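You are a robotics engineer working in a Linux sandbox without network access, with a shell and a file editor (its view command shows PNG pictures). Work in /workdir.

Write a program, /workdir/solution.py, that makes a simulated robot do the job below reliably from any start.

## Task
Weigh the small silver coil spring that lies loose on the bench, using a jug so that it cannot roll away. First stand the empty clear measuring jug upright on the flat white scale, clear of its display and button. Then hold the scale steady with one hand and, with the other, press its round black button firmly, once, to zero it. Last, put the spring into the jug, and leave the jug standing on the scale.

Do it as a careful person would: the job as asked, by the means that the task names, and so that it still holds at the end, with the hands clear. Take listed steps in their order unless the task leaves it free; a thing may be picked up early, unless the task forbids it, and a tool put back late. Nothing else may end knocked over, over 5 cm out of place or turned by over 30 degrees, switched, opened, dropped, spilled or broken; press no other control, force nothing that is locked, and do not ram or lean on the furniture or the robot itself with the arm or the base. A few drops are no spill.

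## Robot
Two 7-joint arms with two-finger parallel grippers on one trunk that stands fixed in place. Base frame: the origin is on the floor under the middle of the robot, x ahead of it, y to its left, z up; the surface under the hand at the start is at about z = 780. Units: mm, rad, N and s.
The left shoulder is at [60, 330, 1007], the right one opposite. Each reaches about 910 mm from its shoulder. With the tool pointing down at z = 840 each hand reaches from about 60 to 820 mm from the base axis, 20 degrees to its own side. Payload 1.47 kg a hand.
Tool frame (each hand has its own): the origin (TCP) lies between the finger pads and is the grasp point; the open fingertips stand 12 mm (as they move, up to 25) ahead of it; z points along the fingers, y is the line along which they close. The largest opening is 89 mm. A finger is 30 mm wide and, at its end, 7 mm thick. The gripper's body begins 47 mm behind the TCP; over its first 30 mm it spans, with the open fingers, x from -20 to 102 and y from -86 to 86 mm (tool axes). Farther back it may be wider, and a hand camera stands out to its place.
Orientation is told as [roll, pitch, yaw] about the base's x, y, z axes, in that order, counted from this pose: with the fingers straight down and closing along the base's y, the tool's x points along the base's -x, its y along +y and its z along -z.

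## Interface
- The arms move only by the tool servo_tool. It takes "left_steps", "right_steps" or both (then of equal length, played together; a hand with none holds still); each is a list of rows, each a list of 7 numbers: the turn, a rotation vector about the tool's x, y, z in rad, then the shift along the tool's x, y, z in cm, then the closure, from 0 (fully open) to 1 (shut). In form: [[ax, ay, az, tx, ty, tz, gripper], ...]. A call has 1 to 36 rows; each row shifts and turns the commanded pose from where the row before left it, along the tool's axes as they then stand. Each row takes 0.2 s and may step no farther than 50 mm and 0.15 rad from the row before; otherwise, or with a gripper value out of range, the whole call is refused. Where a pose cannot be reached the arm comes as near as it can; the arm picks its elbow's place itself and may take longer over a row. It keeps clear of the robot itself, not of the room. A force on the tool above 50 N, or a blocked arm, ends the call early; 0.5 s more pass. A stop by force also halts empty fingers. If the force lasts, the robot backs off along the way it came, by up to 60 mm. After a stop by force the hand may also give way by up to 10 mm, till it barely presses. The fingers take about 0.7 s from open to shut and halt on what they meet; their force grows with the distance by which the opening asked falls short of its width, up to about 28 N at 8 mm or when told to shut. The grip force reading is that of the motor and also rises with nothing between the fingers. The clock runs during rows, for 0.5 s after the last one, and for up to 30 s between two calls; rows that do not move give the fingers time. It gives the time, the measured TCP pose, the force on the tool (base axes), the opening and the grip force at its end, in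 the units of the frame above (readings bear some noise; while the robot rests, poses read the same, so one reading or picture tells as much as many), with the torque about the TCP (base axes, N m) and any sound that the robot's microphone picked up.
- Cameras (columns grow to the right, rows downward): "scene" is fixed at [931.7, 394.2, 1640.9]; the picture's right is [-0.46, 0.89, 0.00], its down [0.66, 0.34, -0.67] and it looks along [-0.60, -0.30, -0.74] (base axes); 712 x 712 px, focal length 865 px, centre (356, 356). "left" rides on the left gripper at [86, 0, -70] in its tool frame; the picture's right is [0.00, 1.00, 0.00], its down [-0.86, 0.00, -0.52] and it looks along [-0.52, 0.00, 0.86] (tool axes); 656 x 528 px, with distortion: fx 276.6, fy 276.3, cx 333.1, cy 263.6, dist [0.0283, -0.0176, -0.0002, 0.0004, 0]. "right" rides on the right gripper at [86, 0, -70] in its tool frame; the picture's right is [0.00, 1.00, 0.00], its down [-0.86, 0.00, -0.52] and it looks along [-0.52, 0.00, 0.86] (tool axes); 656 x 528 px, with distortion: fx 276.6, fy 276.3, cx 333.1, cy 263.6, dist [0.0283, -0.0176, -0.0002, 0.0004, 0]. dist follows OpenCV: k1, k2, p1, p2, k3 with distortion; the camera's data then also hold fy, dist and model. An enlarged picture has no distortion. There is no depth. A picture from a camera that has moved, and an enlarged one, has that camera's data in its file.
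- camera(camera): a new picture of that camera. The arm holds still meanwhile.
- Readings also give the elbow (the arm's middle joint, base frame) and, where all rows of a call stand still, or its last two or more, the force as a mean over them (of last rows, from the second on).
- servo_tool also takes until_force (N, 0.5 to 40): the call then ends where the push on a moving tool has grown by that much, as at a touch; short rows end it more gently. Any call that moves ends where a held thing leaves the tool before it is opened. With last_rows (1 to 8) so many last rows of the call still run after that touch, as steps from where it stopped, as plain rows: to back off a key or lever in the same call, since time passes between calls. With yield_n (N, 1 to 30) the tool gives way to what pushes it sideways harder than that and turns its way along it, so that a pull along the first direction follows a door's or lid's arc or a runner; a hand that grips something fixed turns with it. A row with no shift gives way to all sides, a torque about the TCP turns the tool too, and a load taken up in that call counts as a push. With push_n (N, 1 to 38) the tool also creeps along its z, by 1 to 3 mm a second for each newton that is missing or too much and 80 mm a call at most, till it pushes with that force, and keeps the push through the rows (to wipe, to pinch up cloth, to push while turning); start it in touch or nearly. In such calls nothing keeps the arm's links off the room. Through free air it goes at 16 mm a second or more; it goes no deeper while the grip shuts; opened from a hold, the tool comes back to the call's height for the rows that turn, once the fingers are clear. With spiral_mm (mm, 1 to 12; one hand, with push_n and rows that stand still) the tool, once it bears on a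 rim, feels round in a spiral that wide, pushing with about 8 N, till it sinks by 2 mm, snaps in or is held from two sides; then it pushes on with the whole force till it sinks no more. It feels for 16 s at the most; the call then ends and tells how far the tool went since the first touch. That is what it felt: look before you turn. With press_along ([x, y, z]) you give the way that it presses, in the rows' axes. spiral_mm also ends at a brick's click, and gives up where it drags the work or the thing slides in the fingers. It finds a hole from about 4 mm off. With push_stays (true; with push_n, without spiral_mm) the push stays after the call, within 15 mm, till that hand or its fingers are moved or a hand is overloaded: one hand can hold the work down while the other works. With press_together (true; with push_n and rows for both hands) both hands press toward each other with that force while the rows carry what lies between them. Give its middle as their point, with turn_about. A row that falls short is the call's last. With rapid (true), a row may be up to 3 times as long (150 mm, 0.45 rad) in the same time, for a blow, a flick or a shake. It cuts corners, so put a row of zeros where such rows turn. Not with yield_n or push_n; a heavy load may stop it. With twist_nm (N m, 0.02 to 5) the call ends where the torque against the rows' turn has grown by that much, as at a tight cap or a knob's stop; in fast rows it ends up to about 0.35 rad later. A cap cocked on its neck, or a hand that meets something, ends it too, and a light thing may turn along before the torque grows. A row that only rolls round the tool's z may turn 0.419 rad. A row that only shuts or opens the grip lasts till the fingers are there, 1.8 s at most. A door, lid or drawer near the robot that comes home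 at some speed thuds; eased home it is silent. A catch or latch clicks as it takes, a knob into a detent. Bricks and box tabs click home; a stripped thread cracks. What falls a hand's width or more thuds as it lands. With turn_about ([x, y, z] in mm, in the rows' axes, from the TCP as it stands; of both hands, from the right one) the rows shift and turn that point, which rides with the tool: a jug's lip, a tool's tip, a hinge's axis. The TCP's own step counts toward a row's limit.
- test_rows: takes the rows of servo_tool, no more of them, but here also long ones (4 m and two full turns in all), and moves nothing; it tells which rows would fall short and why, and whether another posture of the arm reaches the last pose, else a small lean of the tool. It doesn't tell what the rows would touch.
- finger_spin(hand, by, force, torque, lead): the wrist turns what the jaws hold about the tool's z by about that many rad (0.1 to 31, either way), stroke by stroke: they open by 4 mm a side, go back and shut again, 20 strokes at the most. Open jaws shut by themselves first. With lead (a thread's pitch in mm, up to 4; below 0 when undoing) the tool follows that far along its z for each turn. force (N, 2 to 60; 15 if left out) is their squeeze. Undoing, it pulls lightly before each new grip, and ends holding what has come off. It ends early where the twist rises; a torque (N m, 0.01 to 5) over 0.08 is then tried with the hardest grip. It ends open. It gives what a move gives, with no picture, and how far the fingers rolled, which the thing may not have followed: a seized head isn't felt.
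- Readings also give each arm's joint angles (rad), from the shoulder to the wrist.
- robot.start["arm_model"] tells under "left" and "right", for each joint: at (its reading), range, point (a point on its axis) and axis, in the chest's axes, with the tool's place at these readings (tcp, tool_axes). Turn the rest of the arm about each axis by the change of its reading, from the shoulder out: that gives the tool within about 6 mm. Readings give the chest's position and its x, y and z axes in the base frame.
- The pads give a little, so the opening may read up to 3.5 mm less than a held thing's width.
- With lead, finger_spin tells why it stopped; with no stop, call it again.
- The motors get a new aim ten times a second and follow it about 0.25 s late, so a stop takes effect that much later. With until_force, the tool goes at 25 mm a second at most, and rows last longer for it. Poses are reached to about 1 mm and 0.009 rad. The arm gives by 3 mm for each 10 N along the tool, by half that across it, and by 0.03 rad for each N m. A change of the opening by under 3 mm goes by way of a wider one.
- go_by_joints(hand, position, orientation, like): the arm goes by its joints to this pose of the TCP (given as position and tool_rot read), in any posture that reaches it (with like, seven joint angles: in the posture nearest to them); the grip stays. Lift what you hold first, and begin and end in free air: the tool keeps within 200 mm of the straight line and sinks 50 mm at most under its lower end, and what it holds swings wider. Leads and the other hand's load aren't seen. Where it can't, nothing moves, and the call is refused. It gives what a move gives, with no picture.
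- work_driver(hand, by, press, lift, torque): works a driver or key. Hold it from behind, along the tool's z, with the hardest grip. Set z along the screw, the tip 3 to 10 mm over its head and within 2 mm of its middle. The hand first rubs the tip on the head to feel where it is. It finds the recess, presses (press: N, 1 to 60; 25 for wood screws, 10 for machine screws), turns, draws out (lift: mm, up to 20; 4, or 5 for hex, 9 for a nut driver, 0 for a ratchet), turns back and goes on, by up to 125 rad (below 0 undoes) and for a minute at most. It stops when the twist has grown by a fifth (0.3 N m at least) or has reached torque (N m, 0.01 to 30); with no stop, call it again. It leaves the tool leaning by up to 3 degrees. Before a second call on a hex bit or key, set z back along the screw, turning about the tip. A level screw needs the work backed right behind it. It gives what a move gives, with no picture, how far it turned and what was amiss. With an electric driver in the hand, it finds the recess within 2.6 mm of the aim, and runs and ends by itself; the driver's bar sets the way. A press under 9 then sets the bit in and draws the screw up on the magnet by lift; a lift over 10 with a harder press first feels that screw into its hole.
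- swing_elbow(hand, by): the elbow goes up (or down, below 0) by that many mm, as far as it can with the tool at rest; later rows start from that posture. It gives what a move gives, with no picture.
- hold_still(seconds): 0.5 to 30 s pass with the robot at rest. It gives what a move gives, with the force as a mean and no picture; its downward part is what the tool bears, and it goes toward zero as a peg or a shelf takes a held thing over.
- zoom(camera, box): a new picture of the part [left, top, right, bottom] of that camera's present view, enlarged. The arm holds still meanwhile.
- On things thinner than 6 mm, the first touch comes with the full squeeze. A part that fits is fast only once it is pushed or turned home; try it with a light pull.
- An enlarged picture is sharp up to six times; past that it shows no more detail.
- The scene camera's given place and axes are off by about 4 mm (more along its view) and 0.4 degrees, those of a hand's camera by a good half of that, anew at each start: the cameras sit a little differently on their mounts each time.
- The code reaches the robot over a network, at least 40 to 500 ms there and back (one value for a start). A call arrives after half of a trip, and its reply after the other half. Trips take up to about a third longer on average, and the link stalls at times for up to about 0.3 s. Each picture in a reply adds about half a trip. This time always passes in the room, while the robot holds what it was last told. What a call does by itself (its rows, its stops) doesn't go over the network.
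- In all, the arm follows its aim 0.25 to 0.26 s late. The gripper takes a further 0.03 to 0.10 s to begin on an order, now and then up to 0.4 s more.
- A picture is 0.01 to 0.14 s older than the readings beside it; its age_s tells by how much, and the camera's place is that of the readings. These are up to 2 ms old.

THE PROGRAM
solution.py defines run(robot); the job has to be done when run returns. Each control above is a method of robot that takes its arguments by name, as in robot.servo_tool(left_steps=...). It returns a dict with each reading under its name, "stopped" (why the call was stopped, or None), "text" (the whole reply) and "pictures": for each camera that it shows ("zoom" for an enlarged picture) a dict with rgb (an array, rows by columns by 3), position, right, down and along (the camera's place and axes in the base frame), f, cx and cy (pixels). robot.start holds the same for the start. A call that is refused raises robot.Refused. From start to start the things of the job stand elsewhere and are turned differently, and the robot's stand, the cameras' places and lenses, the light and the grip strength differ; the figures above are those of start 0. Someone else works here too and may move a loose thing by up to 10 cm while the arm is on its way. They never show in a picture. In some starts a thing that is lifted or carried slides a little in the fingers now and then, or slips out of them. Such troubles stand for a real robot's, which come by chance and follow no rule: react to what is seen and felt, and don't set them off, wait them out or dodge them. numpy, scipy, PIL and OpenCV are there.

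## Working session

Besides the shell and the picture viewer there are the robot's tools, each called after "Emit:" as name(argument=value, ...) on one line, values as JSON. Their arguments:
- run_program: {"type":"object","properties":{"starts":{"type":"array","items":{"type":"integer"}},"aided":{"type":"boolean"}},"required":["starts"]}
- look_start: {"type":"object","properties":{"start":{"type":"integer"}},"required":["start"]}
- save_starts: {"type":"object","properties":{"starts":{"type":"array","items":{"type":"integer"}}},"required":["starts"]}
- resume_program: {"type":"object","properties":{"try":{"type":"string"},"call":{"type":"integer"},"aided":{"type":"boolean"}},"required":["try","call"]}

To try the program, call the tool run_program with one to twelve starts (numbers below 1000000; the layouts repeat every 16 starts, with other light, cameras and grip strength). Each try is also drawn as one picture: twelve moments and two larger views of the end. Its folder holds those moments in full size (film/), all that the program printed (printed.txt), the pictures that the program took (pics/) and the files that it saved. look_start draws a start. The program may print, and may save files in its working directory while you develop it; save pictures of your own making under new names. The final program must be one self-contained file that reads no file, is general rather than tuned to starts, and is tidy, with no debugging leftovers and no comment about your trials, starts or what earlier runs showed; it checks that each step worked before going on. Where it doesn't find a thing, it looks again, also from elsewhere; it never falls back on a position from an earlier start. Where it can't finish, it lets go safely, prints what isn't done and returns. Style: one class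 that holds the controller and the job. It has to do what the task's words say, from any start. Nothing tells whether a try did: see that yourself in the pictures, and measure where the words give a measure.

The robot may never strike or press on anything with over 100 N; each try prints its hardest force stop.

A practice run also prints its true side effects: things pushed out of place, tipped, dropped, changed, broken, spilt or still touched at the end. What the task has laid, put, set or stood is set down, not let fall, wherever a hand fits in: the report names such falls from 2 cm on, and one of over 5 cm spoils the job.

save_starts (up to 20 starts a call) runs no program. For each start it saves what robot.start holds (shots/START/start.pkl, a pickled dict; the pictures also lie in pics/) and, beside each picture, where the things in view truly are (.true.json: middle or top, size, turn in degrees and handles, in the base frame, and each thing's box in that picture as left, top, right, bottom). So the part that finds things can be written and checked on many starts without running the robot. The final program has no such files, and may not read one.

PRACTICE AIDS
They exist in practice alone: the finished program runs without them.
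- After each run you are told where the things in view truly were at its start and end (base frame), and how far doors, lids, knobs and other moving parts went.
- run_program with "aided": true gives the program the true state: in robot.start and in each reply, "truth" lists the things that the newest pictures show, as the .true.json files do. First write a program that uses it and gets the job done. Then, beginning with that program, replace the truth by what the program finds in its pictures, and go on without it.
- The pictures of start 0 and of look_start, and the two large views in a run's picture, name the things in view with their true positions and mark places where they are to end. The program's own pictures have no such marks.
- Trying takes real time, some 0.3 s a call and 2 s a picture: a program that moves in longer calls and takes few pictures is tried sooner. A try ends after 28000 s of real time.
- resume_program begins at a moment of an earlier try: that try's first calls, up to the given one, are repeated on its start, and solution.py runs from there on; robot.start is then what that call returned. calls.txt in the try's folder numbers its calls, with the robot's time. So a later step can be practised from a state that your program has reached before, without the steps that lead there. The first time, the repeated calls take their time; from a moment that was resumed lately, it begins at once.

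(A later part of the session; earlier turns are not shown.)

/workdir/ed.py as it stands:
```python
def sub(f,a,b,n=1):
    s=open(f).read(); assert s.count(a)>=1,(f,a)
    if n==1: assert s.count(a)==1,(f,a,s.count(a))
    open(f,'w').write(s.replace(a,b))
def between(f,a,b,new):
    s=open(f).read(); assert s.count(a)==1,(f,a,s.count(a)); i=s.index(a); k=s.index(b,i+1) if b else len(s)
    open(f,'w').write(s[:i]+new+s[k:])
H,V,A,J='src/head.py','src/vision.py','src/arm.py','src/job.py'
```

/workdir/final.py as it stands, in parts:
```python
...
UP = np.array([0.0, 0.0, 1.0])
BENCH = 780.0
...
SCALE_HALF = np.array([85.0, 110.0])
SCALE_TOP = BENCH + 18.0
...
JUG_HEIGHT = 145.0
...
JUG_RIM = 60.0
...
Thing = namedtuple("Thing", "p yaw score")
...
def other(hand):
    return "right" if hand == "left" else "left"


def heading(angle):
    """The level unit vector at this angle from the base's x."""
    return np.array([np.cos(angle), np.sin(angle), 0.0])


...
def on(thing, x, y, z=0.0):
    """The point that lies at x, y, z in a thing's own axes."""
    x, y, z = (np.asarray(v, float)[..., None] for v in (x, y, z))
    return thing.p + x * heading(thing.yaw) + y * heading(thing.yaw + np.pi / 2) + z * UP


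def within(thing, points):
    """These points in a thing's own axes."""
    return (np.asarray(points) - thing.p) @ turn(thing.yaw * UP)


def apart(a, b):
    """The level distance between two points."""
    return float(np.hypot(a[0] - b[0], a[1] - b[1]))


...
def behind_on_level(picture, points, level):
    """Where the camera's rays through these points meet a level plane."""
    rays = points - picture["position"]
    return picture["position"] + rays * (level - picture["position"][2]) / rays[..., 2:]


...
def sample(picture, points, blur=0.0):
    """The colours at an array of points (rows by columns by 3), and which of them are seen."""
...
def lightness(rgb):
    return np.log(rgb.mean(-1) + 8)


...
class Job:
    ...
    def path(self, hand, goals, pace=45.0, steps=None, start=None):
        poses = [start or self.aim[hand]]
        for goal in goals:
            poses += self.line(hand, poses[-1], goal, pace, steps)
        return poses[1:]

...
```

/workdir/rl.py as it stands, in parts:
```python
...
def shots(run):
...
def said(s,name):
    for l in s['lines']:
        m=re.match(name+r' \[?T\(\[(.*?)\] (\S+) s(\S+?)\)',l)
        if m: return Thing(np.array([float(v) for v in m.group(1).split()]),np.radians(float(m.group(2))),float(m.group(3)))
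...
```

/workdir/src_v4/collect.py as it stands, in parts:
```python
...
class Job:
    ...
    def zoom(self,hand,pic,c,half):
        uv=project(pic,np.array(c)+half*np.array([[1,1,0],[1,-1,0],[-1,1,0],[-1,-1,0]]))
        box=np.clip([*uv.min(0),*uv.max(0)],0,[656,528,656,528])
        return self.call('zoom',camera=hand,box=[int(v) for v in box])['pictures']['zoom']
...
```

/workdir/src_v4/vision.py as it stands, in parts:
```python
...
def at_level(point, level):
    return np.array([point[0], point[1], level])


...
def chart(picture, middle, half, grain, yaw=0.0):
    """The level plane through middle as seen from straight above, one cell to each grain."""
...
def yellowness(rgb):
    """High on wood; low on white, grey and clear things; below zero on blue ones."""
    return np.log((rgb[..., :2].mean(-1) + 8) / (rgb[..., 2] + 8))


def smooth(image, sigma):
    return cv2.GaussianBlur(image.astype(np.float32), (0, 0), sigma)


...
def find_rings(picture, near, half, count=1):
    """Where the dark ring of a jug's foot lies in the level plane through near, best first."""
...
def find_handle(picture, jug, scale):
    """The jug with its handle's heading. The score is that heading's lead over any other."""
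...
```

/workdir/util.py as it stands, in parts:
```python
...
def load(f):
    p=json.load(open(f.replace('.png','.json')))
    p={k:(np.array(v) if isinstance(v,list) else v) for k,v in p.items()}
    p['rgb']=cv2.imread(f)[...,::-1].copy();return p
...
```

```bash
cd /workdir; grep -n "^def " src/vision.py; sed -n '/^def chart/,/^def /p;/^def find_rings/,/^def find_spring/p' src/vision.py; cat rl.py; grep -l find_handle t*.py
```

```text
3:def on(thing, x, y, z=0.0):
9:def within(thing, points):
14:def apart(a, b):
19:def at_level(point, level):
23:def ground(scale, point):
28:def behind_on_level(picture, points, level):
34:def hand_boxes(opening):
50:def score_of(thing):
54:def zoom_box(picture, middle, half):
63:def clear_view(picture, pose, opening):
74:def sample(picture, points, blur=0.0):
84:def chart(picture, middle, half, grain, yaw=0.0):
93:def lightness(rgb):
97:def yellowness(rgb):
102:def smooth(image, sigma):
106:def peaks(score, spacing, count):
112:def box_kernel(half, band, yaw, grain):
123:def best_box(view, feature, half, band, turns):
133:def camera_offset(picture):
151:def fit_scale(picture, guess, reach):
181:def find_button(picture, near, reach):
194:def find_scale(picture, near, half):
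212:def track_scale(picture, scale):
219:def find_rings(picture, near, half, count=1):
238:def find_handle(picture, jug, scale):
258:def spring_spots(picture, near, half, count):
276:def find_spring(picture, near, half, scale):
307:def coil_match(picture, spring):
324:def read_signs(picture, scale):
347:def map_clutter(pictures):
def chart(picture, middle, half, grain, yaw=0.0):
    """The level plane through middle as seen from straight above, one cell to each grain."""
    x, y = (np.arange(-round(h / grain), round(h / grain) + 1) * grain
            for h in np.broadcast_to(half, 2))
    points = on(Thing(np.asarray(middle, float), yaw, 0), *np.meshgrid(x, y, indexing="ij"))
    pixel = np.linalg.norm(picture["position"] - middle) / picture["f"]
    return Chart(*sample(picture, points, 0.4 * grain / pixel), points, grain)


def lightness(rgb):
def find_rings(picture, near, half, count=1):
    """Where the dark ring of a jug's foot lies in the level plane through near, best first."""
    view = chart(picture, near, np.add(half, JUG_RING + 4), 1.0)
    light = smooth(lightness(view.rgb), 1.1)
    xx, yy, xy = (cv2.Sobel(light, -1, *order) / 4 for order in ((0, 2), (2, 0), (1, 1)))
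    total, count_seen = np.zeros_like(light), np.zeros_like(light)
    seen = view.seen.astype(np.float32)
    for angle in np.arange(36) * np.pi / 36:
        c, s = np.cos(angle), np.sin(angle)
        across = c * c * xx + 2 * c * s * xy + s * s * yy
        ridge = np.tanh((across - abs(xx + yy - across)) / 0.012) * seen
        for side in (-1, 1):
            shift = np.float32([[1, 0, side * JUG_RING * s], [0, 1, side * JUG_RING * c]])
            total += cv2.warpAffine(np.maximum(ridge, -0.3), shift, light.shape[::-1])
            count_seen += cv2.warpAffine(seen, shift, light.shape[::-1])
    score = total / np.maximum(count_seen, 50)
    return [Thing(view.points[cell], 0.0, float(score[cell])) for cell in peaks(score, 40, count)]


def find_handle(picture, jug, scale):
    """The jug with its handle's heading. The score is that heading's lead over any other."""
    yaws = np.radians(np.arange(0, 360, 3.0))
    out, across = np.meshgrid(np.arange(68, 97, 3.0), np.arange(-25, 25.1, 1.25), indexing="ij")
    points = np.array([on(jug._replace(yaw=yaw), out, across, 126) for yaw in yaws])
    rgb, seen = sample(picture, points.reshape(-1, *points.shape[2:]), 1.0)
    looks = np.stack([yellowness(rgb), 0.15 * lightness(rgb)], -1).reshape(*points.shape[:3], 2)
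    middle, left, right = (np.median(looks[:, :, abs(across[0] - at) < width], axis=2)
                           for at, width in ((0, 8), (-18, 5), (18, 5)))
    agree = ((middle - left) * (middle - right)).sum(-1)
    behind = within(scale, behind_on_level(picture, points[:, :, 6:-6], SCALE_TOP))
    on_scale = (abs(behind[..., :2]) < SCALE_HALF + 2).all(-1).any(-1)
    use = seen.reshape(points.shape[:3]).all(2) & ~on_scale
    score = (np.sign(agree) * np.sqrt(abs(agree)) * use).sum(1) / np.maximum(use.sum(1), 5)
    score = ndimage.gaussian_filter1d(score, 1.0, mode="wrap")
    best = score.argmax()
    rival = score[abs(wrap(yaws - yaws[best])) > 0.4].max()
    return Thing(jug.p, wrap(yaws[best]), float(score[best] - max(rival, 0)))


def spring_spots(picture, near, half, count):
    """Small dark, greyish spots that may be the spring, likeliest first."""
    view = chart(picture, near, half, 2.0)
    light, yellow = smooth(lightness(view.rgb), 1.0), smooth(yellowness(view.rgb), 1.0)
    solid = ndimage.grey_closing(light, size=(5, 5))
    around = ndimage.grey_closing(solid, size=(23, 23))
    dark = smooth(np.minimum(around - solid, 0.5), 2.5)
    grey = smooth(np.minimum(ndimage.grey_closing(yellow, size=(17, 17)) - yellow, 0.12), 2.5)
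    xx, yy, xy = (smooth(a * b, 3.5) for gx, gy in [np.gradient(light)]
                  for a, b in ((gx, gx), (gy, gy), (gx, gy)))
    rough = np.sqrt(np.maximum((xx + yy) / 2 - np.hypot((xx - yy) / 2, xy), 0))
    score = np.cbrt((dark + 0.05) * (grey + 0.005) * np.minimum(rough, 0.04))
    blue = view.rgb[..., 2] > 1.25 * view.rgb[..., 0] + 10
    score[ndimage.binary_dilation(ndimage.binary_fill_holes(blue), iterations=6)] = 0
    score[~ndimage.binary_erosion(view.seen, iterations=6)] = 0
    return [Thing(view.points[cell], 0.0, float(score[cell])) for cell in peaks(score, 20, count)]


def find_spring(picture, near, half, scale):
"""pictures of logged runs with the truth beside them"""
import re,glob
exec(open('src/head.py').read()+open('src/vision.py').read())
from util import load,bgr,mont,rect
np.set_printoptions(suppress=True,precision=1,linewidth=200)
def prep(p,op=89):
    d,a,r=p['down'],p['along'],p['right']
    return p
def shots(run):
    fs=[f for f in sorted(glob.glob(run+'/pics/*.png')) if '/000_' not in f];k=-1;out=[];T={};op={'left':89,'right':89}
    for l in open(run+'/log.txt'):
        for m in re.finditer(r'(left|right) \[[^\]]*\] F\[[^\]]*\] o(\S+)',l): op[m.group(1)]=float(m.group(2))
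        m=re.match(r'#(\d+) t\S+ (camera|zoom) (\w+)',l)
        if m: k+=1;out.append(dict(n=int(m.group(1)),file=fs[k],hand=m.group(3),op=op.get(m.group(3)),lines=[],T=dict(T),run=run))
        elif l.startswith('      truth'):
            for m in re.finditer(r'(jug|scale|spring) \[(.*?)\] y(\S+) t(\d+)',l):
                p=np.array(eval(m.group(2)));y=np.radians(float(m.group(3)))
                if m.group(1)=='jug':p=p-13.5*heading(y)-72*UP
                if m.group(1)=='scale':p=p+9*UP
                T[m.group(1)]=Thing(p,y,float(m.group(4)))
            out[-1]['T']=dict(T)
        elif l.startswith('      ') and out: out[-1]['lines'].append(l.strip())
    return out
def pic(s):
    p=load(s['file']);w=load(s['run']+'/pics/000_%s.png'%s['hand'])
    if 'zoom' in s['file']:
        p['clear']=np.ones(p['rgb'].shape[:2],np.uint8);p['dist']=None
    else:
        d,a,r=p['down'],p['along'],p['right'];c,n=np.cos(CAMERA_PITCH),np.sin(CAMERA_PITCH)
        R=np.stack([-c*d-n*a,r,-n*d+c*a],1);p['clear']=clear_view(p,Pose(p['position']-R@CAMERA_AT,R),s['op'])
    return p
def said(s,name):
    for l in s['lines']:
        m=re.match(name+r' \[?T\(\[(.*?)\] (\S+) s(\S+?)\)',l)
        if m: return Thing(np.array([float(v) for v in m.group(1).split()]),np.radians(float(m.group(2))),float(m.group(3)))
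_off={}
def cal(s):
    """picture with the finger calibration applied"""
    p=pic(s);k=(s['run'],s['hand'])
    if k not in _off:
        w=load(s['run']+'/pics/000_%s.png'%s['hand']);o=camera_offset(w);_off[k]=o.p
    if not hasattr(cal,'n'): cal.n=1
    p['position']=p['position']+_off[k]@np.array([p[a] for a in('right','down','along')]);return p
t1.py
t6.py
```

```bash
cd /workdir && cat > t26.py <<'EOF'
import sys,inspect
exec(open('rl.py').read())
src=open('src/vision.py').read()
s=src[src.index('def find_handle'):src.index('def spring_spots')].replace('def find_handle','def prof').replace("    best = score.argmax()\n","    return yaws,score\n")
exec(s)
def P(f):
    p=load(f); p['clear']=np.ones(p['rgb'].shape[:2],np.uint8); p['dist']=None; return p
d='runs/038_start42002/pics/'
sc=Thing(np.array([519,63,798.]),np.radians(52),1)
for f,near in (('020',(604,326)),('043',(686,328)),('065',(686,328)),('048',(686,328))):
    p=P(d+f+'_zoom.png'); r=find_rings(p,at_level(near,BENCH),60)[0]
    h=find_handle(p,r,sc); y,s=prof(p,r,sc)
    print(f,r.p,'%.2f'%r.score,'handle %.0f lead %.3f'%(np.degrees(h.yaw),h.score))
    print(' '.join('%d:%.0f'%(np.degrees(a),1000*b) for a,b in zip(y[::2],s[::2]) if b>0.005))
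p=P(d+'043_zoom.png'); r=find_rings(p,at_level((686,328),BENCH),60)[0]
v=chart(p,r.p+126*UP,120,0.5); a=np.ascontiguousarray(v.rgb[::-1,::-1,::-1]).astype(np.uint8)
ye=yellowness(v.rgb)[::-1,::-1]; ye=cv2.cvtColor(np.clip((smooth(ye,2)-np.median(ye))*600+128,0,255).astype(np.uint8),cv2.COLOR_GRAY2BGR)
cv2.imwrite('m.png',np.hstack([a,ye]))
EOF
python3 t26.py; sed -n 93,100p src/vision.py
```

```text
020 [605. 325. 780.] 0.99 handle 105 lead 0.074
12:7 29:12 36:12 42:6 54:5 59:9 66:8 72:10 78:15 84:20 90:41 96:21 102:60 108:94 114:30 119:13 132:12 150:10 156:8 222:5 228:5 234:6 258:14 264:6 282:17 288:22 294:22 300:15 312:11 330:5 336:9 342:10 348:6
043 [688. 327. 780.] 0.85 handle 0 lead 0.125
0:226 6:10 48:37 54:33 78:22 84:16 102:66 108:94 168:9 186:7 192:11 216:14 222:10 239:15 246:26 252:22 258:38 264:14 276:6 354:60
065 [688. 327. 780.] 0.86 handle 0 lead 0.108
0:211 6:7 48:26 54:26 78:24 84:18 90:9 102:69 108:93 168:9 186:5 192:9 216:15 222:10 239:15 246:26 252:24 258:38 264:13 276:6 354:28
048 [688. 327. 780.] 0.78 handle 57 lead 0.041
48:13 54:49 59:43 66:24 72:9 84:6
def lightness(rgb):
    return np.log(rgb.mean(-1) + 8)


def yellowness(rgb):
    """High on wood; low on white, grey and clear things; below zero on blue ones."""
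    return np.log((rgb[..., :2].mean(-1) + 8) / (rgb[..., 2] + 8))
```

View /workdir/m.png

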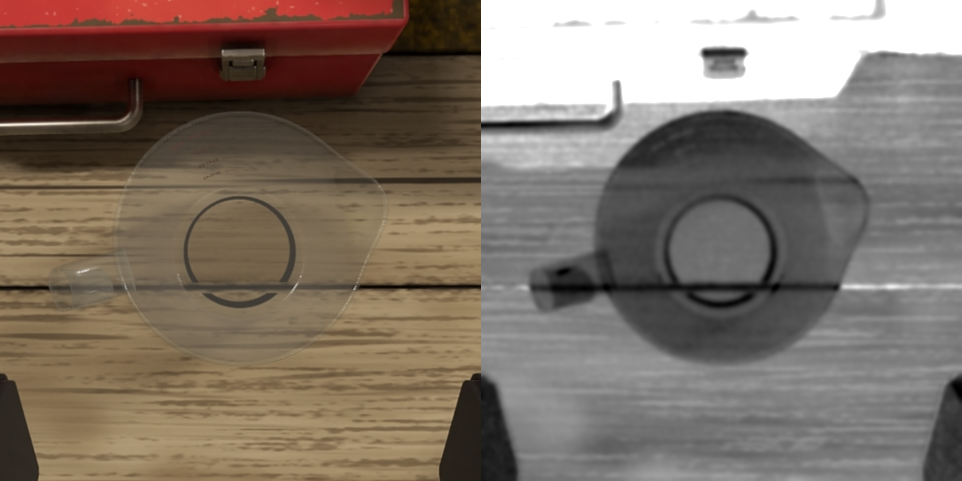

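```bash
cd /workdir; cat > t27.py <<'EOF'
"""collect the pictures on which find_handle ran, with the true or accepted heading"""
import pickle
exec(open('rl.py').read())
out=[]
for run in sorted(glob.glob('runs/0*_start*')):
    import os
    if not os.path.exists(run+'/log.txt'): continue
    try: S=shots(run)
    except Exception as e: continue
    for s in S:
        h=said(s,'find_handle')
        if h is None or 'zoom' not in s['file']: continue
        T=s['T']
        if 'jug' in T and 'scale' in T and T['jug'].score==0 and apart(T['jug'].p,h.p)<10:
            out.append(dict(file=s['file'],jug=(h.p,T['jug'].yaw),scale=tuple(T['scale']),true=True,hand=s['hand'],run=run))
print(len(out)); pickle.dump(out,open('handles.pkl','wb'))
print(sum(o['jug'][0][2]>790 for o in out),'on the scale')
EOF
python3 t27.py; cat t6.py | head -40; cat > t28.py <<'EOF'
exec(open('rl.py').read())
def P(f):
    p=load(f); p['clear']=np.ones(p['rgb'].shape[:2],np.uint8); p['dist']=None; return p
fs=sorted(glob.glob('runs/038_start47018/pics/*zoom.png'))
ims=[cv2.resize(cv2.imread(f),(400,400)) for f in (fs[2],fs[3],fs[4],fs[-4],fs[-3],fs[-1])]
cv2.imwrite('m.png',np.vstack([np.hstack(ims[:3]),np.hstack(ims[3:])]))
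EOF
python3 t28.py
```

```text
290
208 on the scale
exec(open('rl.py').read())
for run in sorted(glob.glob('runs/01[01]_start*')):
    o=[]
    for s in shots(run):
        h=said(s,'find_handle')
        if h:
            r=find_handle(pic(s),h,s['T']['scale']);o.append('%s%.0f/%.3f'%('S' if h.p[2]>790 else 'b',np.degrees(wrap(r.yaw-s['T']['jug'].yaw)),r.score))
    print(run,*o[:9])
```

View /workdir/m.png

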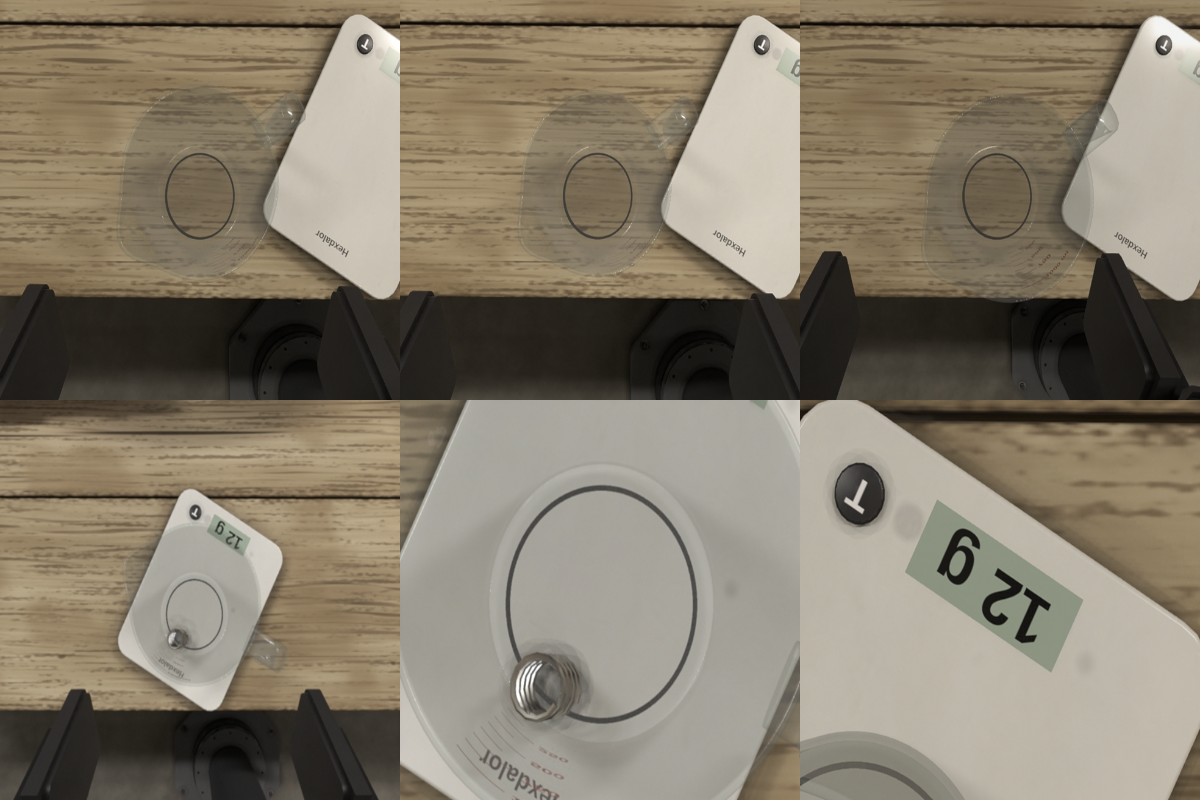

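```bash
cd /workdir && cat > t29.py <<'EOF'
import pickle
exec(open('rl.py').read())
D=pickle.load(open('handles.pkl','rb'))
def P(f):
    p=load(f); p['clear']=np.ones(p['rgb'].shape[:2],np.uint8); p['dist']=None; return p
acc=[];acl=[]
for d in D:
    if d['jug'][0][2]>790: continue
    p=P(d['file']); r=find_rings(p,d['jug'][0],15)[0]
    v=chart(p,r.p+145*UP,110,0.5,d['jug'][1]); y=yellowness(v.rgb); acc.append(y-np.median(y[:30])); l=lightness(v.rgb); acl.append(l-np.median(l[:30]))
m=np.median(acc,0); ml=np.median(acl,0)
for a in range(0,61,5):
    rr=np.arange(50,85,0.5); o=[]
    for s in(1,-1):
        pr=ndimage.map_coordinates(m,[220-2*rr*np.cos(np.radians(a)),220+2*s*rr*np.sin(np.radians(a))],order=1)
        g=np.gradient(ndimage.gaussian_filter1d(pr,2)); o.append('%.1f (%.3f)'%(rr[g.argmax()],pr[min(g.argmax()+7,69)]-pr[g.argmax()-7]))
    print(a,*o)
cv2.imwrite('m.png',np.hstack([np.clip(200+m*800,0,255),np.clip(150+ml*500,0,255)]).astype(np.uint8))
EOF
python3 t29.py
```

```text
0 72.0 (0.042) 72.0 (0.042)
5 71.0 (0.046) 71.5 (0.048)
10 68.5 (0.041) 69.0 (0.054)
15 66.0 (0.052) 66.0 (0.053)
20 63.5 (0.060) 63.5 (0.062)
25 61.5 (0.070) 62.0 (0.083)
30 61.0 (0.067) 61.0 (0.082)
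35 60.5 (0.074) 60.0 (0.068)
40 60.5 (0.081) 60.0 (0.062)
45 60.0 (0.078) 60.0 (0.072)
50 60.0 (0.074) 60.0 (0.069)
55 60.0 (0.063) 60.0 (0.066)
60 60.0 (0.063) 60.0 (0.062)
```

View /workdir/m.png

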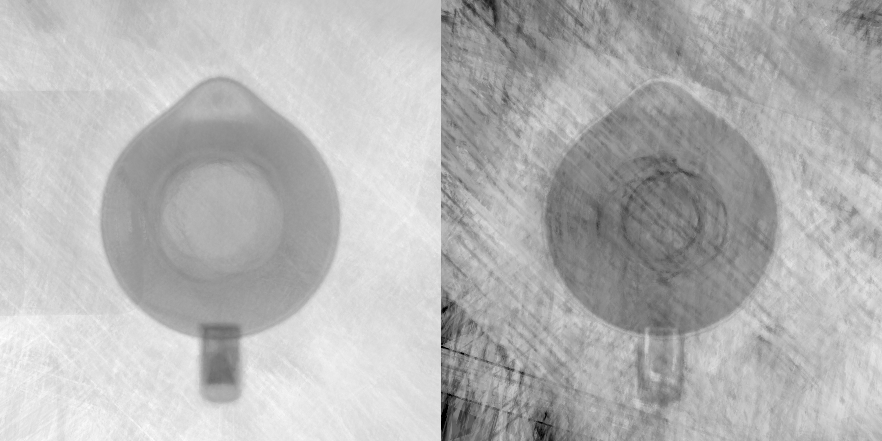

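```bash
cd /workdir && cat > t30.py <<'EOF'
import pickle,os
exec(open('rl.py').read())
D=pickle.load(open('handles.pkl','rb'))
def P(f):
    p=load(f); p['clear']=np.ones(p['rgb'].shape[:2],np.uint8); p['dist']=None; return p
for f in('043','065','087','109','130','151','171'):
    D.append(dict(file='runs/038_start42002/pics/%s_zoom.png'%f,jug=(np.array([686,328,780.]),np.radians(105)),scale=(np.array([519,63,798.]),np.radians(52),1)))
fs=sorted(glob.glob('runs/038_start47018/pics/*zoom.png'))
p=P(fs[2]); r=find_rings(p,np.array([450,330,780.]),110)[0]; print(r)
for f in fs[2:6]: D.append(dict(file=f,jug=(r.p,np.radians(-55)),scale=(np.array([484,136,798.]),np.radians(61),1)))
yaws = np.radians(np.arange(0, 360, 3.0))
F=[]
for d in D:
    picture=P(d['file']); jug=find_rings(picture,d['jug'][0],15)[0]; scale=Thing(*d['scale'])
    out, across = np.meshgrid(np.arange(68, 97, 3.0), np.arange(-25, 25.1, 1.25), indexing="ij")
    points = np.array([on(jug._replace(yaw=yaw), out, across, 126) for yaw in yaws])
    rgb, seen = sample(picture, points.reshape(-1, *points.shape[2:]), 1.0)
    looks = np.stack([yellowness(rgb), 0.15 * lightness(rgb)], -1).reshape(*points.shape[:3], 2)
    middle, left, right = (np.median(looks[:, :, abs(across[0] - at) < width], axis=2) for at, width in ((0, 8), (-18, 5), (18, 5)))
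    agree = ((middle - left) * (middle - right)).sum(-1)
    behind = within(scale, behind_on_level(picture, points[:, :, 6:-6], SCALE_TOP))
    on_scale = (abs(behind[..., :2]) < SCALE_HALF + 2).all(-1).any(-1)
    use = seen.reshape(points.shape[:3]).all(2) & ~on_scale
    aside=np.radians(np.arange(-18,19,2.0)); rad=JUG_RIM+12*np.exp(-(aside/0.315)**2); ang=yaws[:,None]+aside+np.pi
    sp=[]
    for g in(-3,3):
        rgb,s2=sample(picture,on(jug._replace(yaw=0),(rad+g)*np.cos(ang),(rad+g)*np.sin(ang),JUG_HEIGHT),1.0); sp.append((yellowness(rgb),lightness(rgb)))
    F.append(dict(f=d['file'],true=d['jug'][1],S=jug.p[2]>790,c=np.sign(agree)*np.sqrt(abs(agree)),use=use,dy=sp[1][0]-sp[0][0],dl=sp[1][1]-sp[0][1],seen=s2))
pickle.dump(F,open('hf.pkl','wb'))
EOF
python3 t30.py; cat > t31.py <<'EOF'
import pickle,numpy as np
from scipy import ndimage
F=pickle.load(open('hf.pkl','rb')); yaws=np.radians(np.arange(0,360,3.))
wrap=lambda a:(a+np.pi)%(2*np.pi)-np.pi
def ev(name,fn,show=False):
    R=[]
    for f in F:
        s=ndimage.gaussian_filter1d(fn(f),1.0,mode='wrap'); b=s.argmax(); rv=s[abs(wrap(yaws-yaws[b]))>0.4].max()
        near=abs(wrap(yaws-f['true']))<0.2; far=abs(wrap(yaws-f['true']))>0.4
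        R.append((f['S'],np.degrees(abs(wrap(yaws[b]-f['true']))),s[b]-max(rv,0),s[near].max()-max(s[far].max(),0),s[near].max()))
    R=np.array(R); o=name
    for S in(0,1):
        r=R[R[:,0]==S]; m=np.median(r[:,4]); bad=r[:,1]>15
        o+=' | %s wrong %d/%d maxlead %.2f  err95 %.0f margin pct0,2,10,50 %s (unit %.2f)'%('bS'[S],bad.sum(),len(r),r[bad,2].max(initial=0)/m,np.percentile(r[~bad,1],95),np.round(np.percentile(r[:,3],(0,2,10,50))/m,2),m)
    print(o)
    if show:
        for k in np.argsort(R[:,3])[:10]: print('  ',F[k]['f'],np.round(R[k],2))
H=lambda f,c:(np.tanh(f['c']/c)*f['use']).sum(1)/np.maximum(f['use'].sum(1),5)
SP=lambda f,w,c:(np.tanh((f['dy']+w*f['dl'])/c)*f['seen']).mean(1)
if __name__=='__main__':
    ev('old',lambda f:(f['c']*f['use']).sum(1)/np.maximum(f['use'].sum(1),5))
    for c in(0.04,0.07): ev('sat%.2f'%c,lambda f:H(f,c))
    for w in(0,0.1,0.25):
        for c in(0.03,0.06): ev('spout w%.2f c%.2f'%(w,c),lambda f:SP(f,w,c))
    for k in(0.6,1,1.5): ev('both %.1f'%k,lambda f:H(f,0.06)+k*SP(f,0.1,0.04),k==1)
EOF
python3 t31.py
```

```text
Thing(p=array([450., 331., 780.]), yaw=0.0, score=0.9935528635978699)Traceback (most recent call last):
  File "/workdir/t30.py", line 14, in <module>
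    picture=P(d['file']); jug=find_rings(picture,d['jug'][0],15)[0]; scale=Thing(*d['scale'])
                              ~~~~~~~~~~~~~~~~~~~~~~~~~~~~~~~~~~^^^
IndexError: list index out of range
Traceback (most recent call last):
  File "/workdir/t31.py", line 3, in <module>
    F=pickle.load(open('hf.pkl','rb')); yaws=np.radians(np.arange(0,360,3.))
                  ~~~~^^^^^^^^^^^^^^^
FileNotFoundError: [Errno 2] No such file or directory: 'hf.pkl'
```

```bash
cd /workdir && python3 - <<'EOF'
from ed import *
sub('t30.py',"jug=find_rings(picture,d['jug'][0],15)[0]; scale=Thing(*d['scale'])","jug=find_rings(picture,d['jug'][0],15); scale=Thing(*d['scale'])\n    if not jug or jug[0].score<0.5: print('skip',d['file'],jug); continue\n    jug=jug[0]")
EOF
python3 t30.py | cut -c1-140; python3 t31.py
```

```text
Thing(p=array([450., 331., 780.]), yaw=0.0, score=0.9935528635978699)
skip runs/032_start67/pics/069_zoom.png []
skip runs/032_start67/pics/139_zoom.png []
old | b wrong 11/93 maxlead 1.40  err95 3 margin pct0,2,10,50 [-1.4  -1.33 -0.31  0.68] (unit 0.09) | S wrong 10/206 maxlead 0.30  err95 2 margin pct0,2,10,50 [-0.34 -0.26  0.32  0.72] (unit 0.09)
sat0.04 | b wrong 3/93 maxlead 0.41  err95 3 margin pct0,2,10,50 [-0.83 -0.42  0.19  0.36] (unit 0.86) | S wrong 10/206 maxlead 0.21  err95 2 margin pct0,2,10,50 [-0.58 -0.31  0.17  0.42] (unit 0.86)
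sat0.07 | b wrong 3/93 maxlead 0.49  err95 3 margin pct0,2,10,50 [-0.8  -0.26  0.36  0.52] (unit 0.77) | S wrong 10/206 maxlead 0.16  err95 2 margin pct0,2,10,50 [-0.47 -0.29  0.24  0.56] (unit 0.76)
spout w0.00 c0.03 | b wrong 5/93 maxlead 0.49  err95 3 margin pct0,2,10,50 [-1.12 -0.31  0.07  0.53] (unit 0.79) | S wrong 66/206 maxlead 0.43  err95 3 margin pct0,2,10,50 [-1.01 -0.84 -0.45  0.15] (unit 0.82)
spout w0.00 c0.06 | b wrong 10/93 maxlead 0.73  err95 4 margin pct0,2,10,50 [-1.41 -0.65 -0.14  0.55] (unit 0.58) | S wrong 124/206 maxlead 0.53  err95 4 margin pct0,2,10,50 [-1.32 -1.07 -0.61 -0.04] (unit 0.63)
spout w0.10 c0.03 | b wrong 7/93 maxlead 0.39  err95 3 margin pct0,2,10,50 [-0.84 -0.34  0.08  0.59] (unit 0.81) | S wrong 69/206 maxlead 0.34  err95 2 margin pct0,2,10,50 [-1.14 -1.04 -0.65  0.07] (unit 0.88)
spout w0.10 c0.06 | b wrong 16/93 maxlead 0.54  err95 4 margin pct0,2,10,50 [-1.19 -0.66 -0.15  0.68] (unit 0.60) | S wrong 117/206 maxlead 0.44  err95 3 margin pct0,2,10,50 [-1.31 -1.15 -0.73 -0.04] (unit 0.67)
spout w0.25 c0.03 | b wrong 15/93 maxlead 0.26  err95 4 margin pct0,2,10,50 [-1.07 -0.51 -0.23  0.58] (unit 0.82) | S wrong 78/206 maxlead 0.36  err95 2 margin pct0,2,10,50 [-1.47 -1.38 -1.09  0.05] (unit 0.86)
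spout w0.25 c0.06 | b wrong 22/93 maxlead 0.29  err95 4 margin pct0,2,10,50 [-1.23 -0.49 -0.3   0.67] (unit 0.63) | S wrong 85/206 maxlead 0.49  err95 2 margin pct0,2,10,50 [-1.73 -1.59 -1.14  0.05] (unit 0.67)
both 0.6 | b wrong 2/93 maxlead 0.20  err95 3 margin pct0,2,10,50 [-0.2   0.1   0.4   0.62] (unit 1.24) | S wrong 10/206 maxlead 0.19  err95 2 margin pct0,2,10,50 [-0.34 -0.17  0.07  0.44] (unit 1.25)
both 1.0 | b wrong 0/93 maxlead 0.00  err95 2 margin pct0,2,10,50 [0.   0.11 0.38 0.65] (unit 1.54) | S wrong 35/206 maxlead 0.34  err95 2 margin pct0,2,10,50 [-0.5  -0.17 -0.09  0.4 ] (unit 1.56)
   runs/011_start1/pics/097_zoom.png [ 1.00e+00  1.67e+02  2.80e-01 -7.80e-01  1.40e-01]
   runs/011_start5/pics/130_zoom.png [ 1.   38.    0.21 -0.33  0.62]
   runs/011_start2/pics/087_zoom.png [ 1.   88.    0.32 -0.32  0.66]
   runs/011_start2/pics/122_zoom.png [ 1.   88.    0.3  -0.3   0.74]
   runs/011_start2/pics/183_zoom.png [ 1.   88.    0.19 -0.27  0.73]
   runs/011_start2/pics/153_zoom.png [ 1.   88.    0.26 -0.26  0.8 ]
   runs/011_start2/pics/205_zoom.png [ 1.   88.    0.26 -0.26  0.77]
   runs/019_start48/pics/278_zoom.png [ 1.0e+00  4.3e+01  1.0e-02 -2.4e-01  5.4e-01]
   runs/019_start48/pics/213_zoom.png [ 1.   43.    0.08 -0.22  0.57]
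   runs/019_start48/pics/509_zoom.png [ 1.   43.    0.18 -0.22  0.6 ]
both 1.5 | b wrong 2/93 maxlead 0.11  err95 3 margin pct0,2,10,50 [-0.17  0.08  0.33  0.69] (unit 1.89) | S wrong 46/206 maxlead 0.27  err95 2 margin pct0,2,10,50 [-0.62 -0.32 -0.21  0.35] (unit 1.95)
```

```bash
cd /workdir && cat > t32.py <<'EOF'
from t31 import *
g1=lambda x:2*x/(1+x*x)
g2=lambda x:1.65*x*np.exp(-x*x/2)
g3=lambda x:1.755*x/(1+x**4)*1.0
Hh=lambda f,c,g:(g(f['c']/c)*f['use']).sum(1)/np.maximum(f['use'].sum(1),5)
Sp=lambda f,w,c,g:(g((f['dy']+w*f['dl'])/c)*f['seen']).mean(1)
for n,g in(('g1',g1),('g2',g2)):
    for c in(0.1,0.14): ev('H %s %.2f'%(n,c),lambda f:Hh(f,c,g))
    for w in(0.05,0.12,0.2):
        for c in(0.045,0.07): ev('S %s w%.2f c%.3f'%(n,w,c),lambda f:Sp(f,w,c,g))
for k in(0.6,1): ev('both g2 %.1f'%k,lambda f:Hh(f,0.13,g2)+k*Sp(f,0.12,0.06,g2),k==1)
EOF
python3 t32.py | sed 's/margin pct0,2,10,50//g'
```

```text
H g1 0.10 | b wrong 4/93 maxlead 0.35  err95 3  [-0.72 -0.36  0.23  0.41] (unit 0.84) | S wrong 9/206 maxlead 0.19  err95 2  [-0.55 -0.32  0.19  0.47] (unit 0.85)
H g1 0.14 | b wrong 3/93 maxlead 0.43  err95 3  [-0.73 -0.25  0.36  0.52] (unit 0.80) | S wrong 10/206 maxlead 0.16  err95 2  [-0.47 -0.29  0.25  0.57] (unit 0.79)
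S g1 w0.05 c0.045 | b wrong 2/93 maxlead 0.02  err95 6  [-0.51 -0.02  0.24  0.54] (unit 0.83) | S wrong 48/206 maxlead 0.26  err95 4  [-0.71 -0.61 -0.39  0.27] (unit 0.84)
S g1 w0.05 c0.070 | b wrong 3/93 maxlead 0.20  err95 5  [-0.65 -0.09  0.27  0.6 ] (unit 0.81) | S wrong 50/206 maxlead 0.32  err95 3  [-0.78 -0.67 -0.44  0.27] (unit 0.83)
S g1 w0.12 c0.045 | b wrong 7/93 maxlead 0.14  err95 3  [-0.3  -0.16  0.07  0.59] (unit 0.84) | S wrong 59/206 maxlead 0.26  err95 5  [-0.92 -0.84 -0.67  0.17] (unit 0.85)
S g1 w0.12 c0.070 | b wrong 8/93 maxlead 0.17  err95 3  [-0.4  -0.23  0.03  0.64] (unit 0.79) | S wrong 59/206 maxlead 0.31  err95 3  [-0.95 -0.85 -0.59  0.15] (unit 0.85)
S g1 w0.20 c0.045 | b wrong 12/93 maxlead 0.15  err95 3  [-0.52 -0.28 -0.05  0.58] (unit 0.83) | S wrong 72/206 maxlead 0.28  err95 7  [-0.99 -0.95 -0.86  0.07] (unit 0.80)
S g1 w0.20 c0.070 | b wrong 13/93 maxlead 0.30  err95 3  [-0.53 -0.3  -0.08  0.66] (unit 0.80) | S wrong 68/206 maxlead 0.34  err95 3  [-1.07 -0.98 -0.8   0.08] (unit 0.83)
H g2 0.10 | b wrong 6/93 maxlead 0.22  err95 3  [-0.57 -0.39  0.25  0.47] (unit 0.80) | S wrong 9/206 maxlead 0.18  err95 2  [-0.52 -0.33  0.23  0.51] (unit 0.82)
H g2 0.14 | b wrong 4/93 maxlead 0.35  err95 3  [-0.63 -0.2   0.39  0.57] (unit 0.77) | S wrong 10/206 maxlead 0.17  err95 2  [-0.43 -0.27  0.28  0.61] (unit 0.76)
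S g2 w0.05 c0.045 | b wrong 4/93 maxlead 0.13  err95 6  [-0.47 -0.02  0.18  0.54] (unit 0.74) | S wrong 64/206 maxlead 0.32  err95 7  [-0.63 -0.5  -0.32  0.3 ] (unit 0.71)
S g2 w0.05 c0.070 | b wrong 3/93 maxlead 0.06  err95 5  [-0.47 -0.05  0.28  0.64] (unit 0.76) | S wrong 48/206 maxlead 0.31  err95 5  [-0.72 -0.51 -0.34  0.44] (unit 0.74)
S g2 w0.12 c0.045 | b wrong 4/93 maxlead 0.15  err95 3  [-0.29 -0.06  0.23  0.58] (unit 0.75) | S wrong 72/206 maxlead 0.36  err95 7  [-0.83 -0.76 -0.66  0.18] (unit 0.70)
S g2 w0.12 c0.070 | b wrong 4/93 maxlead 0.14  err95 3  [-0.23 -0.06  0.18  0.72] (unit 0.75) | S wrong 52/206 maxlead 0.29  err95 5  [-0.63 -0.58 -0.44  0.28] (unit 0.79)
S g2 w0.20 c0.045 | b wrong 8/93 maxlead 0.18  err95 3  [-0.39 -0.29  0.02  0.63] (unit 0.72) | S wrong 84/206 maxlead 0.38  err95 10  [-0.94 -0.91 -0.79  0.08] (unit 0.67)
S g2 w0.20 c0.070 | b wrong 5/93 maxlead 0.16  err95 3  [-0.35 -0.27  0.13  0.69] (unit 0.77) | S wrong 67/206 maxlead 0.33  err95 5  [-0.88 -0.78 -0.65  0.13] (unit 0.76)
both g2 0.6 | b wrong 1/93 maxlead 0.05  err95 2  [-0.05  0.19  0.49  0.66] (unit 1.25) | S wrong 10/206 maxlead 0.16  err95 2  [-0.16 -0.1   0.35  0.5 ] (unit 1.21)
both g2 1.0 | b wrong 0/93 maxlead 0.00  err95 2  [0.14 0.2  0.47 0.7 ] (unit 1.55) | S wrong 7/206 maxlead 0.16  err95 2  [-0.16 -0.03  0.2   0.48] (unit 1.52)
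   runs/011_start5/pics/085_zoom.png [  1.   178.     0.24  -0.24   0.56]
   runs/011_start5/pics/102_zoom.png [  1.  178.    0.2  -0.2   0.6]
   runs/011_start2/pics/087_zoom.png [ 1.0e+00  9.1e+01  5.0e-02 -1.6e-01  5.0e-01]
   runs/011_start1/pics/097_zoom.png [ 1.00e+00  1.67e+02  7.00e-02 -9.00e-02  6.30e-01]
   runs/011_start2/pics/122_zoom.png [ 1.00e+00  1.69e+02  5.00e-02 -5.00e-02  6.10e-01]
   runs/011_start2/pics/183_zoom.png [ 1.00e+00  1.69e+02  2.00e-02 -2.00e-02  6.30e-01]
   runs/011_start2/pics/205_zoom.png [ 1.00e+00  1.69e+02  1.00e-02 -1.00e-02  6.30e-01]
   runs/011_start5/pics/130_zoom.png [1.   4.   0.02 0.02 0.64]
   runs/011_start2/pics/153_zoom.png [1.   2.   0.05 0.05 0.69]
   runs/038_start47018/pics/046_zoom.png [0.   2.   0.21 0.21 0.86]
```

```bash
cd /workdir && python3 - <<'EOF'
from ed import *
between(V,'def find_handle','def spring_spots','''def tint_score(picture, scale, points, contrast, usual, least):
    """How far each row of points shows about the usual contrast of clear plastic on wood.

    A much stronger contrast belongs to something else. Places before the scale are left out.
    """
    behind = within(scale, behind_on_level(picture, points, SCALE_TOP))
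    use = sample(picture, points)[1] & (abs(behind[..., :2]) > SCALE_HALF + 2).any(-1)
    match = contrast / usual * np.exp(0.5 - 0.5 * (contrast / usual) ** 2)
    return (match * use).sum(1) / np.maximum(use.sum(1), least)


def handle_scores(picture, jug, scale, yaws):
    """How much the place beside the jug looks like its handle, at each of these headings."""
    out, across = np.meshgrid(np.arange(68, 97, 3.0), np.arange(-25, 25.1, 1.25), indexing="ij")
    points = np.array([on(jug._replace(yaw=yaw), out, across, 126) for yaw in yaws])
    rgb = sample(picture, points.reshape(-1, *points.shape[2:]), 1.0)[0].reshape(points.shape)
    looks = np.stack([yellowness(rgb), 0.15 * lightness(rgb)], -1)
    middle, left, right = (np.median(looks[:, :, abs(across[0] - at) < width], axis=2)
                           for at, width in ((0, 8), (-18, 5), (18, 5)))
    agree = ((middle - left) * (middle - right)).sum(-1)
    return tint_score(picture, scale, points.mean(2), np.sign(agree) * abs(agree) ** 0.5, 0.13, 5)


def spout_scores(picture, jug, scale, yaws):
    """How much the rim looks like the spout, opposite each of these headings."""
    aside = np.radians(np.arange(-18, 19, 2.0))
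    outline, angles = JUG_RIM + 12 * np.exp(-(aside / 0.315) ** 2), yaws[:, None] + np.pi + aside
    inner, outer = (on(jug._replace(yaw=0.0), radius * np.cos(angles), radius * np.sin(angles),
                       JUG_HEIGHT) for radius in (outline - 3, outline + 3))
    within_rim, beyond_rim = (yellowness(rgb) + 0.12 * lightness(rgb)
                              for rgb, _ in (sample(picture, side, 1.0) for side in (inner, outer)))
    return tint_score(picture, scale, inner, beyond_rim - within_rim, 0.06, 12)


def find_handle(picture, jug, scale):
    """The jug with its handle's heading. The score is that heading's lead over any other."""
    yaws = np.radians(np.arange(0, 360, 3.0))
    score = handle_scores(picture, jug, scale, yaws) + spout_scores(picture, jug, scale, yaws)
    score = ndimage.gaussian_filter1d(score, 1.0, mode="wrap")
    best = score.argmax()
    rival = score[abs(wrap(yaws - yaws[best])) > 0.4].max()
    return Thing(jug.p, wrap(yaws[best]), float(score[best] - max(rival, 0)))


''')
s=open('t30.py').read()
open('t33.py','w').write(s[:s.index('yaws = np.rad')]+'''
R=[]
for d in D:
    picture=P(d['file']); jug=find_rings(picture,d['jug'][0],15); scale=Thing(*d['scale'])
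    if not jug or jug[0].score<0.5: continue
    h=find_handle(picture,jug[0],scale); R.append((jug[0].p[2]>790,np.degrees(abs(wrap(h.yaw-d['jug'][1]))),h.score))
    if R[-1][1]>8 or '038' in d['file'][:9]: print(d['file'],np.round(R[-1],2).tolist())
R=np.array(R)
for S in(0,1):
    r=R[R[:,0]==S]; ok=r[:,1]<15; print('bS'[S],ok.sum(),len(r),np.round(np.percentile(r[ok,2],(0,2,5,10,25,50)),2).tolist(),np.percentile(r[ok,1],(95,100)))
''')
EOF
sed -n 74,82p src/vision.py; python3 t33.py
```

```text
def sample(picture, points, blur=0.0):
    """The colours at an array of points (rows by columns by 3), and which of them are seen."""
    image = picture["rgb"].astype(np.float32)
    if blur > 0.4:
        image = cv2.GaussianBlur(image, (0, 0), blur)
    pixels = project(picture, points).astype(np.float32)
    rgb = cv2.remap(image, pixels, None, cv2.INTER_LINEAR, borderMode=cv2.BORDER_REPLICATE)
    return rgb, cv2.remap(picture["clear"], pixels, None, cv2.INTER_NEAREST) > 0

Thing(p=array([450., 331., 780.]), yaw=0.0, score=0.9935528635978699)
runs/010_start0/pics/047_zoom.png [1.0, 108.0, 0.12]
runs/010_start0/pics/104_zoom.png [1.0, 108.0, 0.06]
runs/011_start1/pics/097_zoom.png [1.0, 134.0, 0.18]
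runs/011_start2/pics/087_zoom.png [1.0, 10.0, 0.0]
runs/011_start2/pics/090_zoom.png [1.0, 100.0, 0.16]
runs/011_start2/pics/153_zoom.png [1.0, 130.0, 0.01]
runs/011_start2/pics/183_zoom.png [1.0, 10.0, 0.06]
runs/011_start2/pics/205_zoom.png [1.0, 10.0, 0.06]
runs/011_start2/pics/207_zoom.png [1.0, 100.0, 0.11]
runs/011_start5/pics/085_zoom.png [1.0, 178.0, 0.14]
runs/011_start5/pics/102_zoom.png [1.0, 178.0, 0.1]
runs/016_start20/pics/038_zoom.png [1.0, 169.0, 0.15]
runs/016_start20/pics/105_zoom.png [1.0, 172.0, 0.12]
runs/019_start52/pics/092_zoom.png [1.0, 171.0, 0.02]
runs/019_start52/pics/160_zoom.png [1.0, 84.0, 0.01]
runs/019_start52/pics/178_zoom.png [1.0, 84.0, 0.0]
runs/019_start52/pics/202_zoom.png [1.0, 87.0, 0.06]
runs/027_start69/pics/039_zoom.png [0.0, 14.0, 0.49]
runs/038_start42002/pics/043_zoom.png [0.0, 0.0, 1.11]
runs/038_start42002/pics/065_zoom.png [0.0, 0.0, 1.12]
runs/038_start42002/pics/087_zoom.png [0.0, 0.0, 1.11]
runs/038_start42002/pics/109_zoom.png [0.0, 0.0, 1.15]
runs/038_start42002/pics/130_zoom.png [0.0, 0.0, 1.13]
runs/038_start42002/pics/151_zoom.png [0.0, 0.0, 1.07]
runs/038_start42002/pics/171_zoom.png [0.0, 0.0, 1.08]
runs/038_start47018/pics/041_zoom.png [0.0, 68.0, 0.28]
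runs/038_start47018/pics/044_zoom.png [0.0, 65.0, 0.1]
runs/038_start47018/pics/046_zoom.png [0.0, 80.0, 0.35]
runs/038_start47018/pics/048_zoom.png [0.0, 2.0, 0.33]
b 90 93 [0.33, 0.44, 0.51, 0.57, 0.94, 1.1] [ 2. 14.]
S 192 206 [0.0, 0.06, 0.12, 0.22, 0.34, 0.55] [ 2. 10.]
```

```bash
cd /workdir && python3 - <<'EOF'
from ed import *
sub('t30.py',"    F.append(dict(","    bh=within(scale,behind_on_level(picture,on(jug._replace(yaw=0),rad*np.cos(ang),rad*np.sin(ang),JUG_HEIGHT),SCALE_TOP))\n    F.append(dict(bh=bh,")
open('t32.py','w').write('''from t31 import *
g=lambda x:1.65*x*np.exp(-x*x/2)
Hh=lambda f,c=0.13:(g(f['c']/c)*f['use']).sum(1)/np.maximum(f['use'].sum(1),5)
def Sp(f,m,w=0.12,c=0.06):
    b=f['bh'][...,:2]; gap=(abs(b)-(85,110)).max(-1)
    use={'none':gap>-1e9,'scale':gap>2,'edge':abs(gap)>8,'front':(abs(gap)>8)&((gap>0)|(b[...,1]>-65))}[m]&f['seen']
    return (g((f['dy']+w*f['dl'])/c)*use).sum(1)/np.maximum(use.sum(1),15)
for m in('none','scale','edge','front'):
    for k in(0.8,1): ev('%-5s %.1f'%(m,k),lambda f:Hh(f)+k*Sp(f,m))
''')
EOF
python3 t30.py >/dev/null; python3 t32.py | sed 's/margin pct0,2,10,50//g'
```

```text
none  0.8 | b wrong 0/93 maxlead 0.00  err95 2  [0.05 0.18 0.48 0.69] (unit 1.41) | S wrong 9/206 maxlead 0.16  err95 2  [-0.16 -0.05  0.29  0.48] (unit 1.36)
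none  1.0 | b wrong 0/93 maxlead 0.00  err95 2  [0.14 0.2  0.47 0.7 ] (unit 1.55) | S wrong 7/206 maxlead 0.16  err95 2  [-0.16 -0.03  0.2   0.48] (unit 1.52)
scale 0.8 | b wrong 0/93 maxlead 0.00  err95 2  [0.05 0.26 0.48 0.69] (unit 1.41) | S wrong 6/206 maxlead 0.10  err95 2  [-0.1  -0.02  0.21  0.47] (unit 1.37)
scale 1.0 | b wrong 0/93 maxlead 0.00  err95 2  [0.14 0.26 0.46 0.7 ] (unit 1.55) | S wrong 5/206 maxlead 0.11  err95 2  [-0.1   0.02  0.15  0.47] (unit 1.52)
edge  0.8 | b wrong 0/93 maxlead 0.00  err95 2  [0.05 0.27 0.48 0.69] (unit 1.41) | S wrong 8/206 maxlead 0.16  err95 2  [-0.16 -0.05  0.3   0.55] (unit 1.37)
edge  1.0 | b wrong 0/93 maxlead 0.00  err95 2  [0.14 0.31 0.47 0.7 ] (unit 1.55) | S wrong 7/206 maxlead 0.16  err95 2  [-0.16 -0.02  0.23  0.54] (unit 1.53)
front 0.8 | b wrong 0/93 maxlead 0.00  err95 2  [0.05 0.27 0.48 0.69] (unit 1.41) | S wrong 8/206 maxlead 0.16  err95 2  [-0.16 -0.05  0.31  0.55] (unit 1.37)
front 1.0 | b wrong 0/93 maxlead 0.00  err95 2  [0.14 0.31 0.47 0.7 ] (unit 1.55) | S wrong 7/206 maxlead 0.16  err95 2  [-0.16 -0.02  0.22  0.54] (unit 1.53)
```

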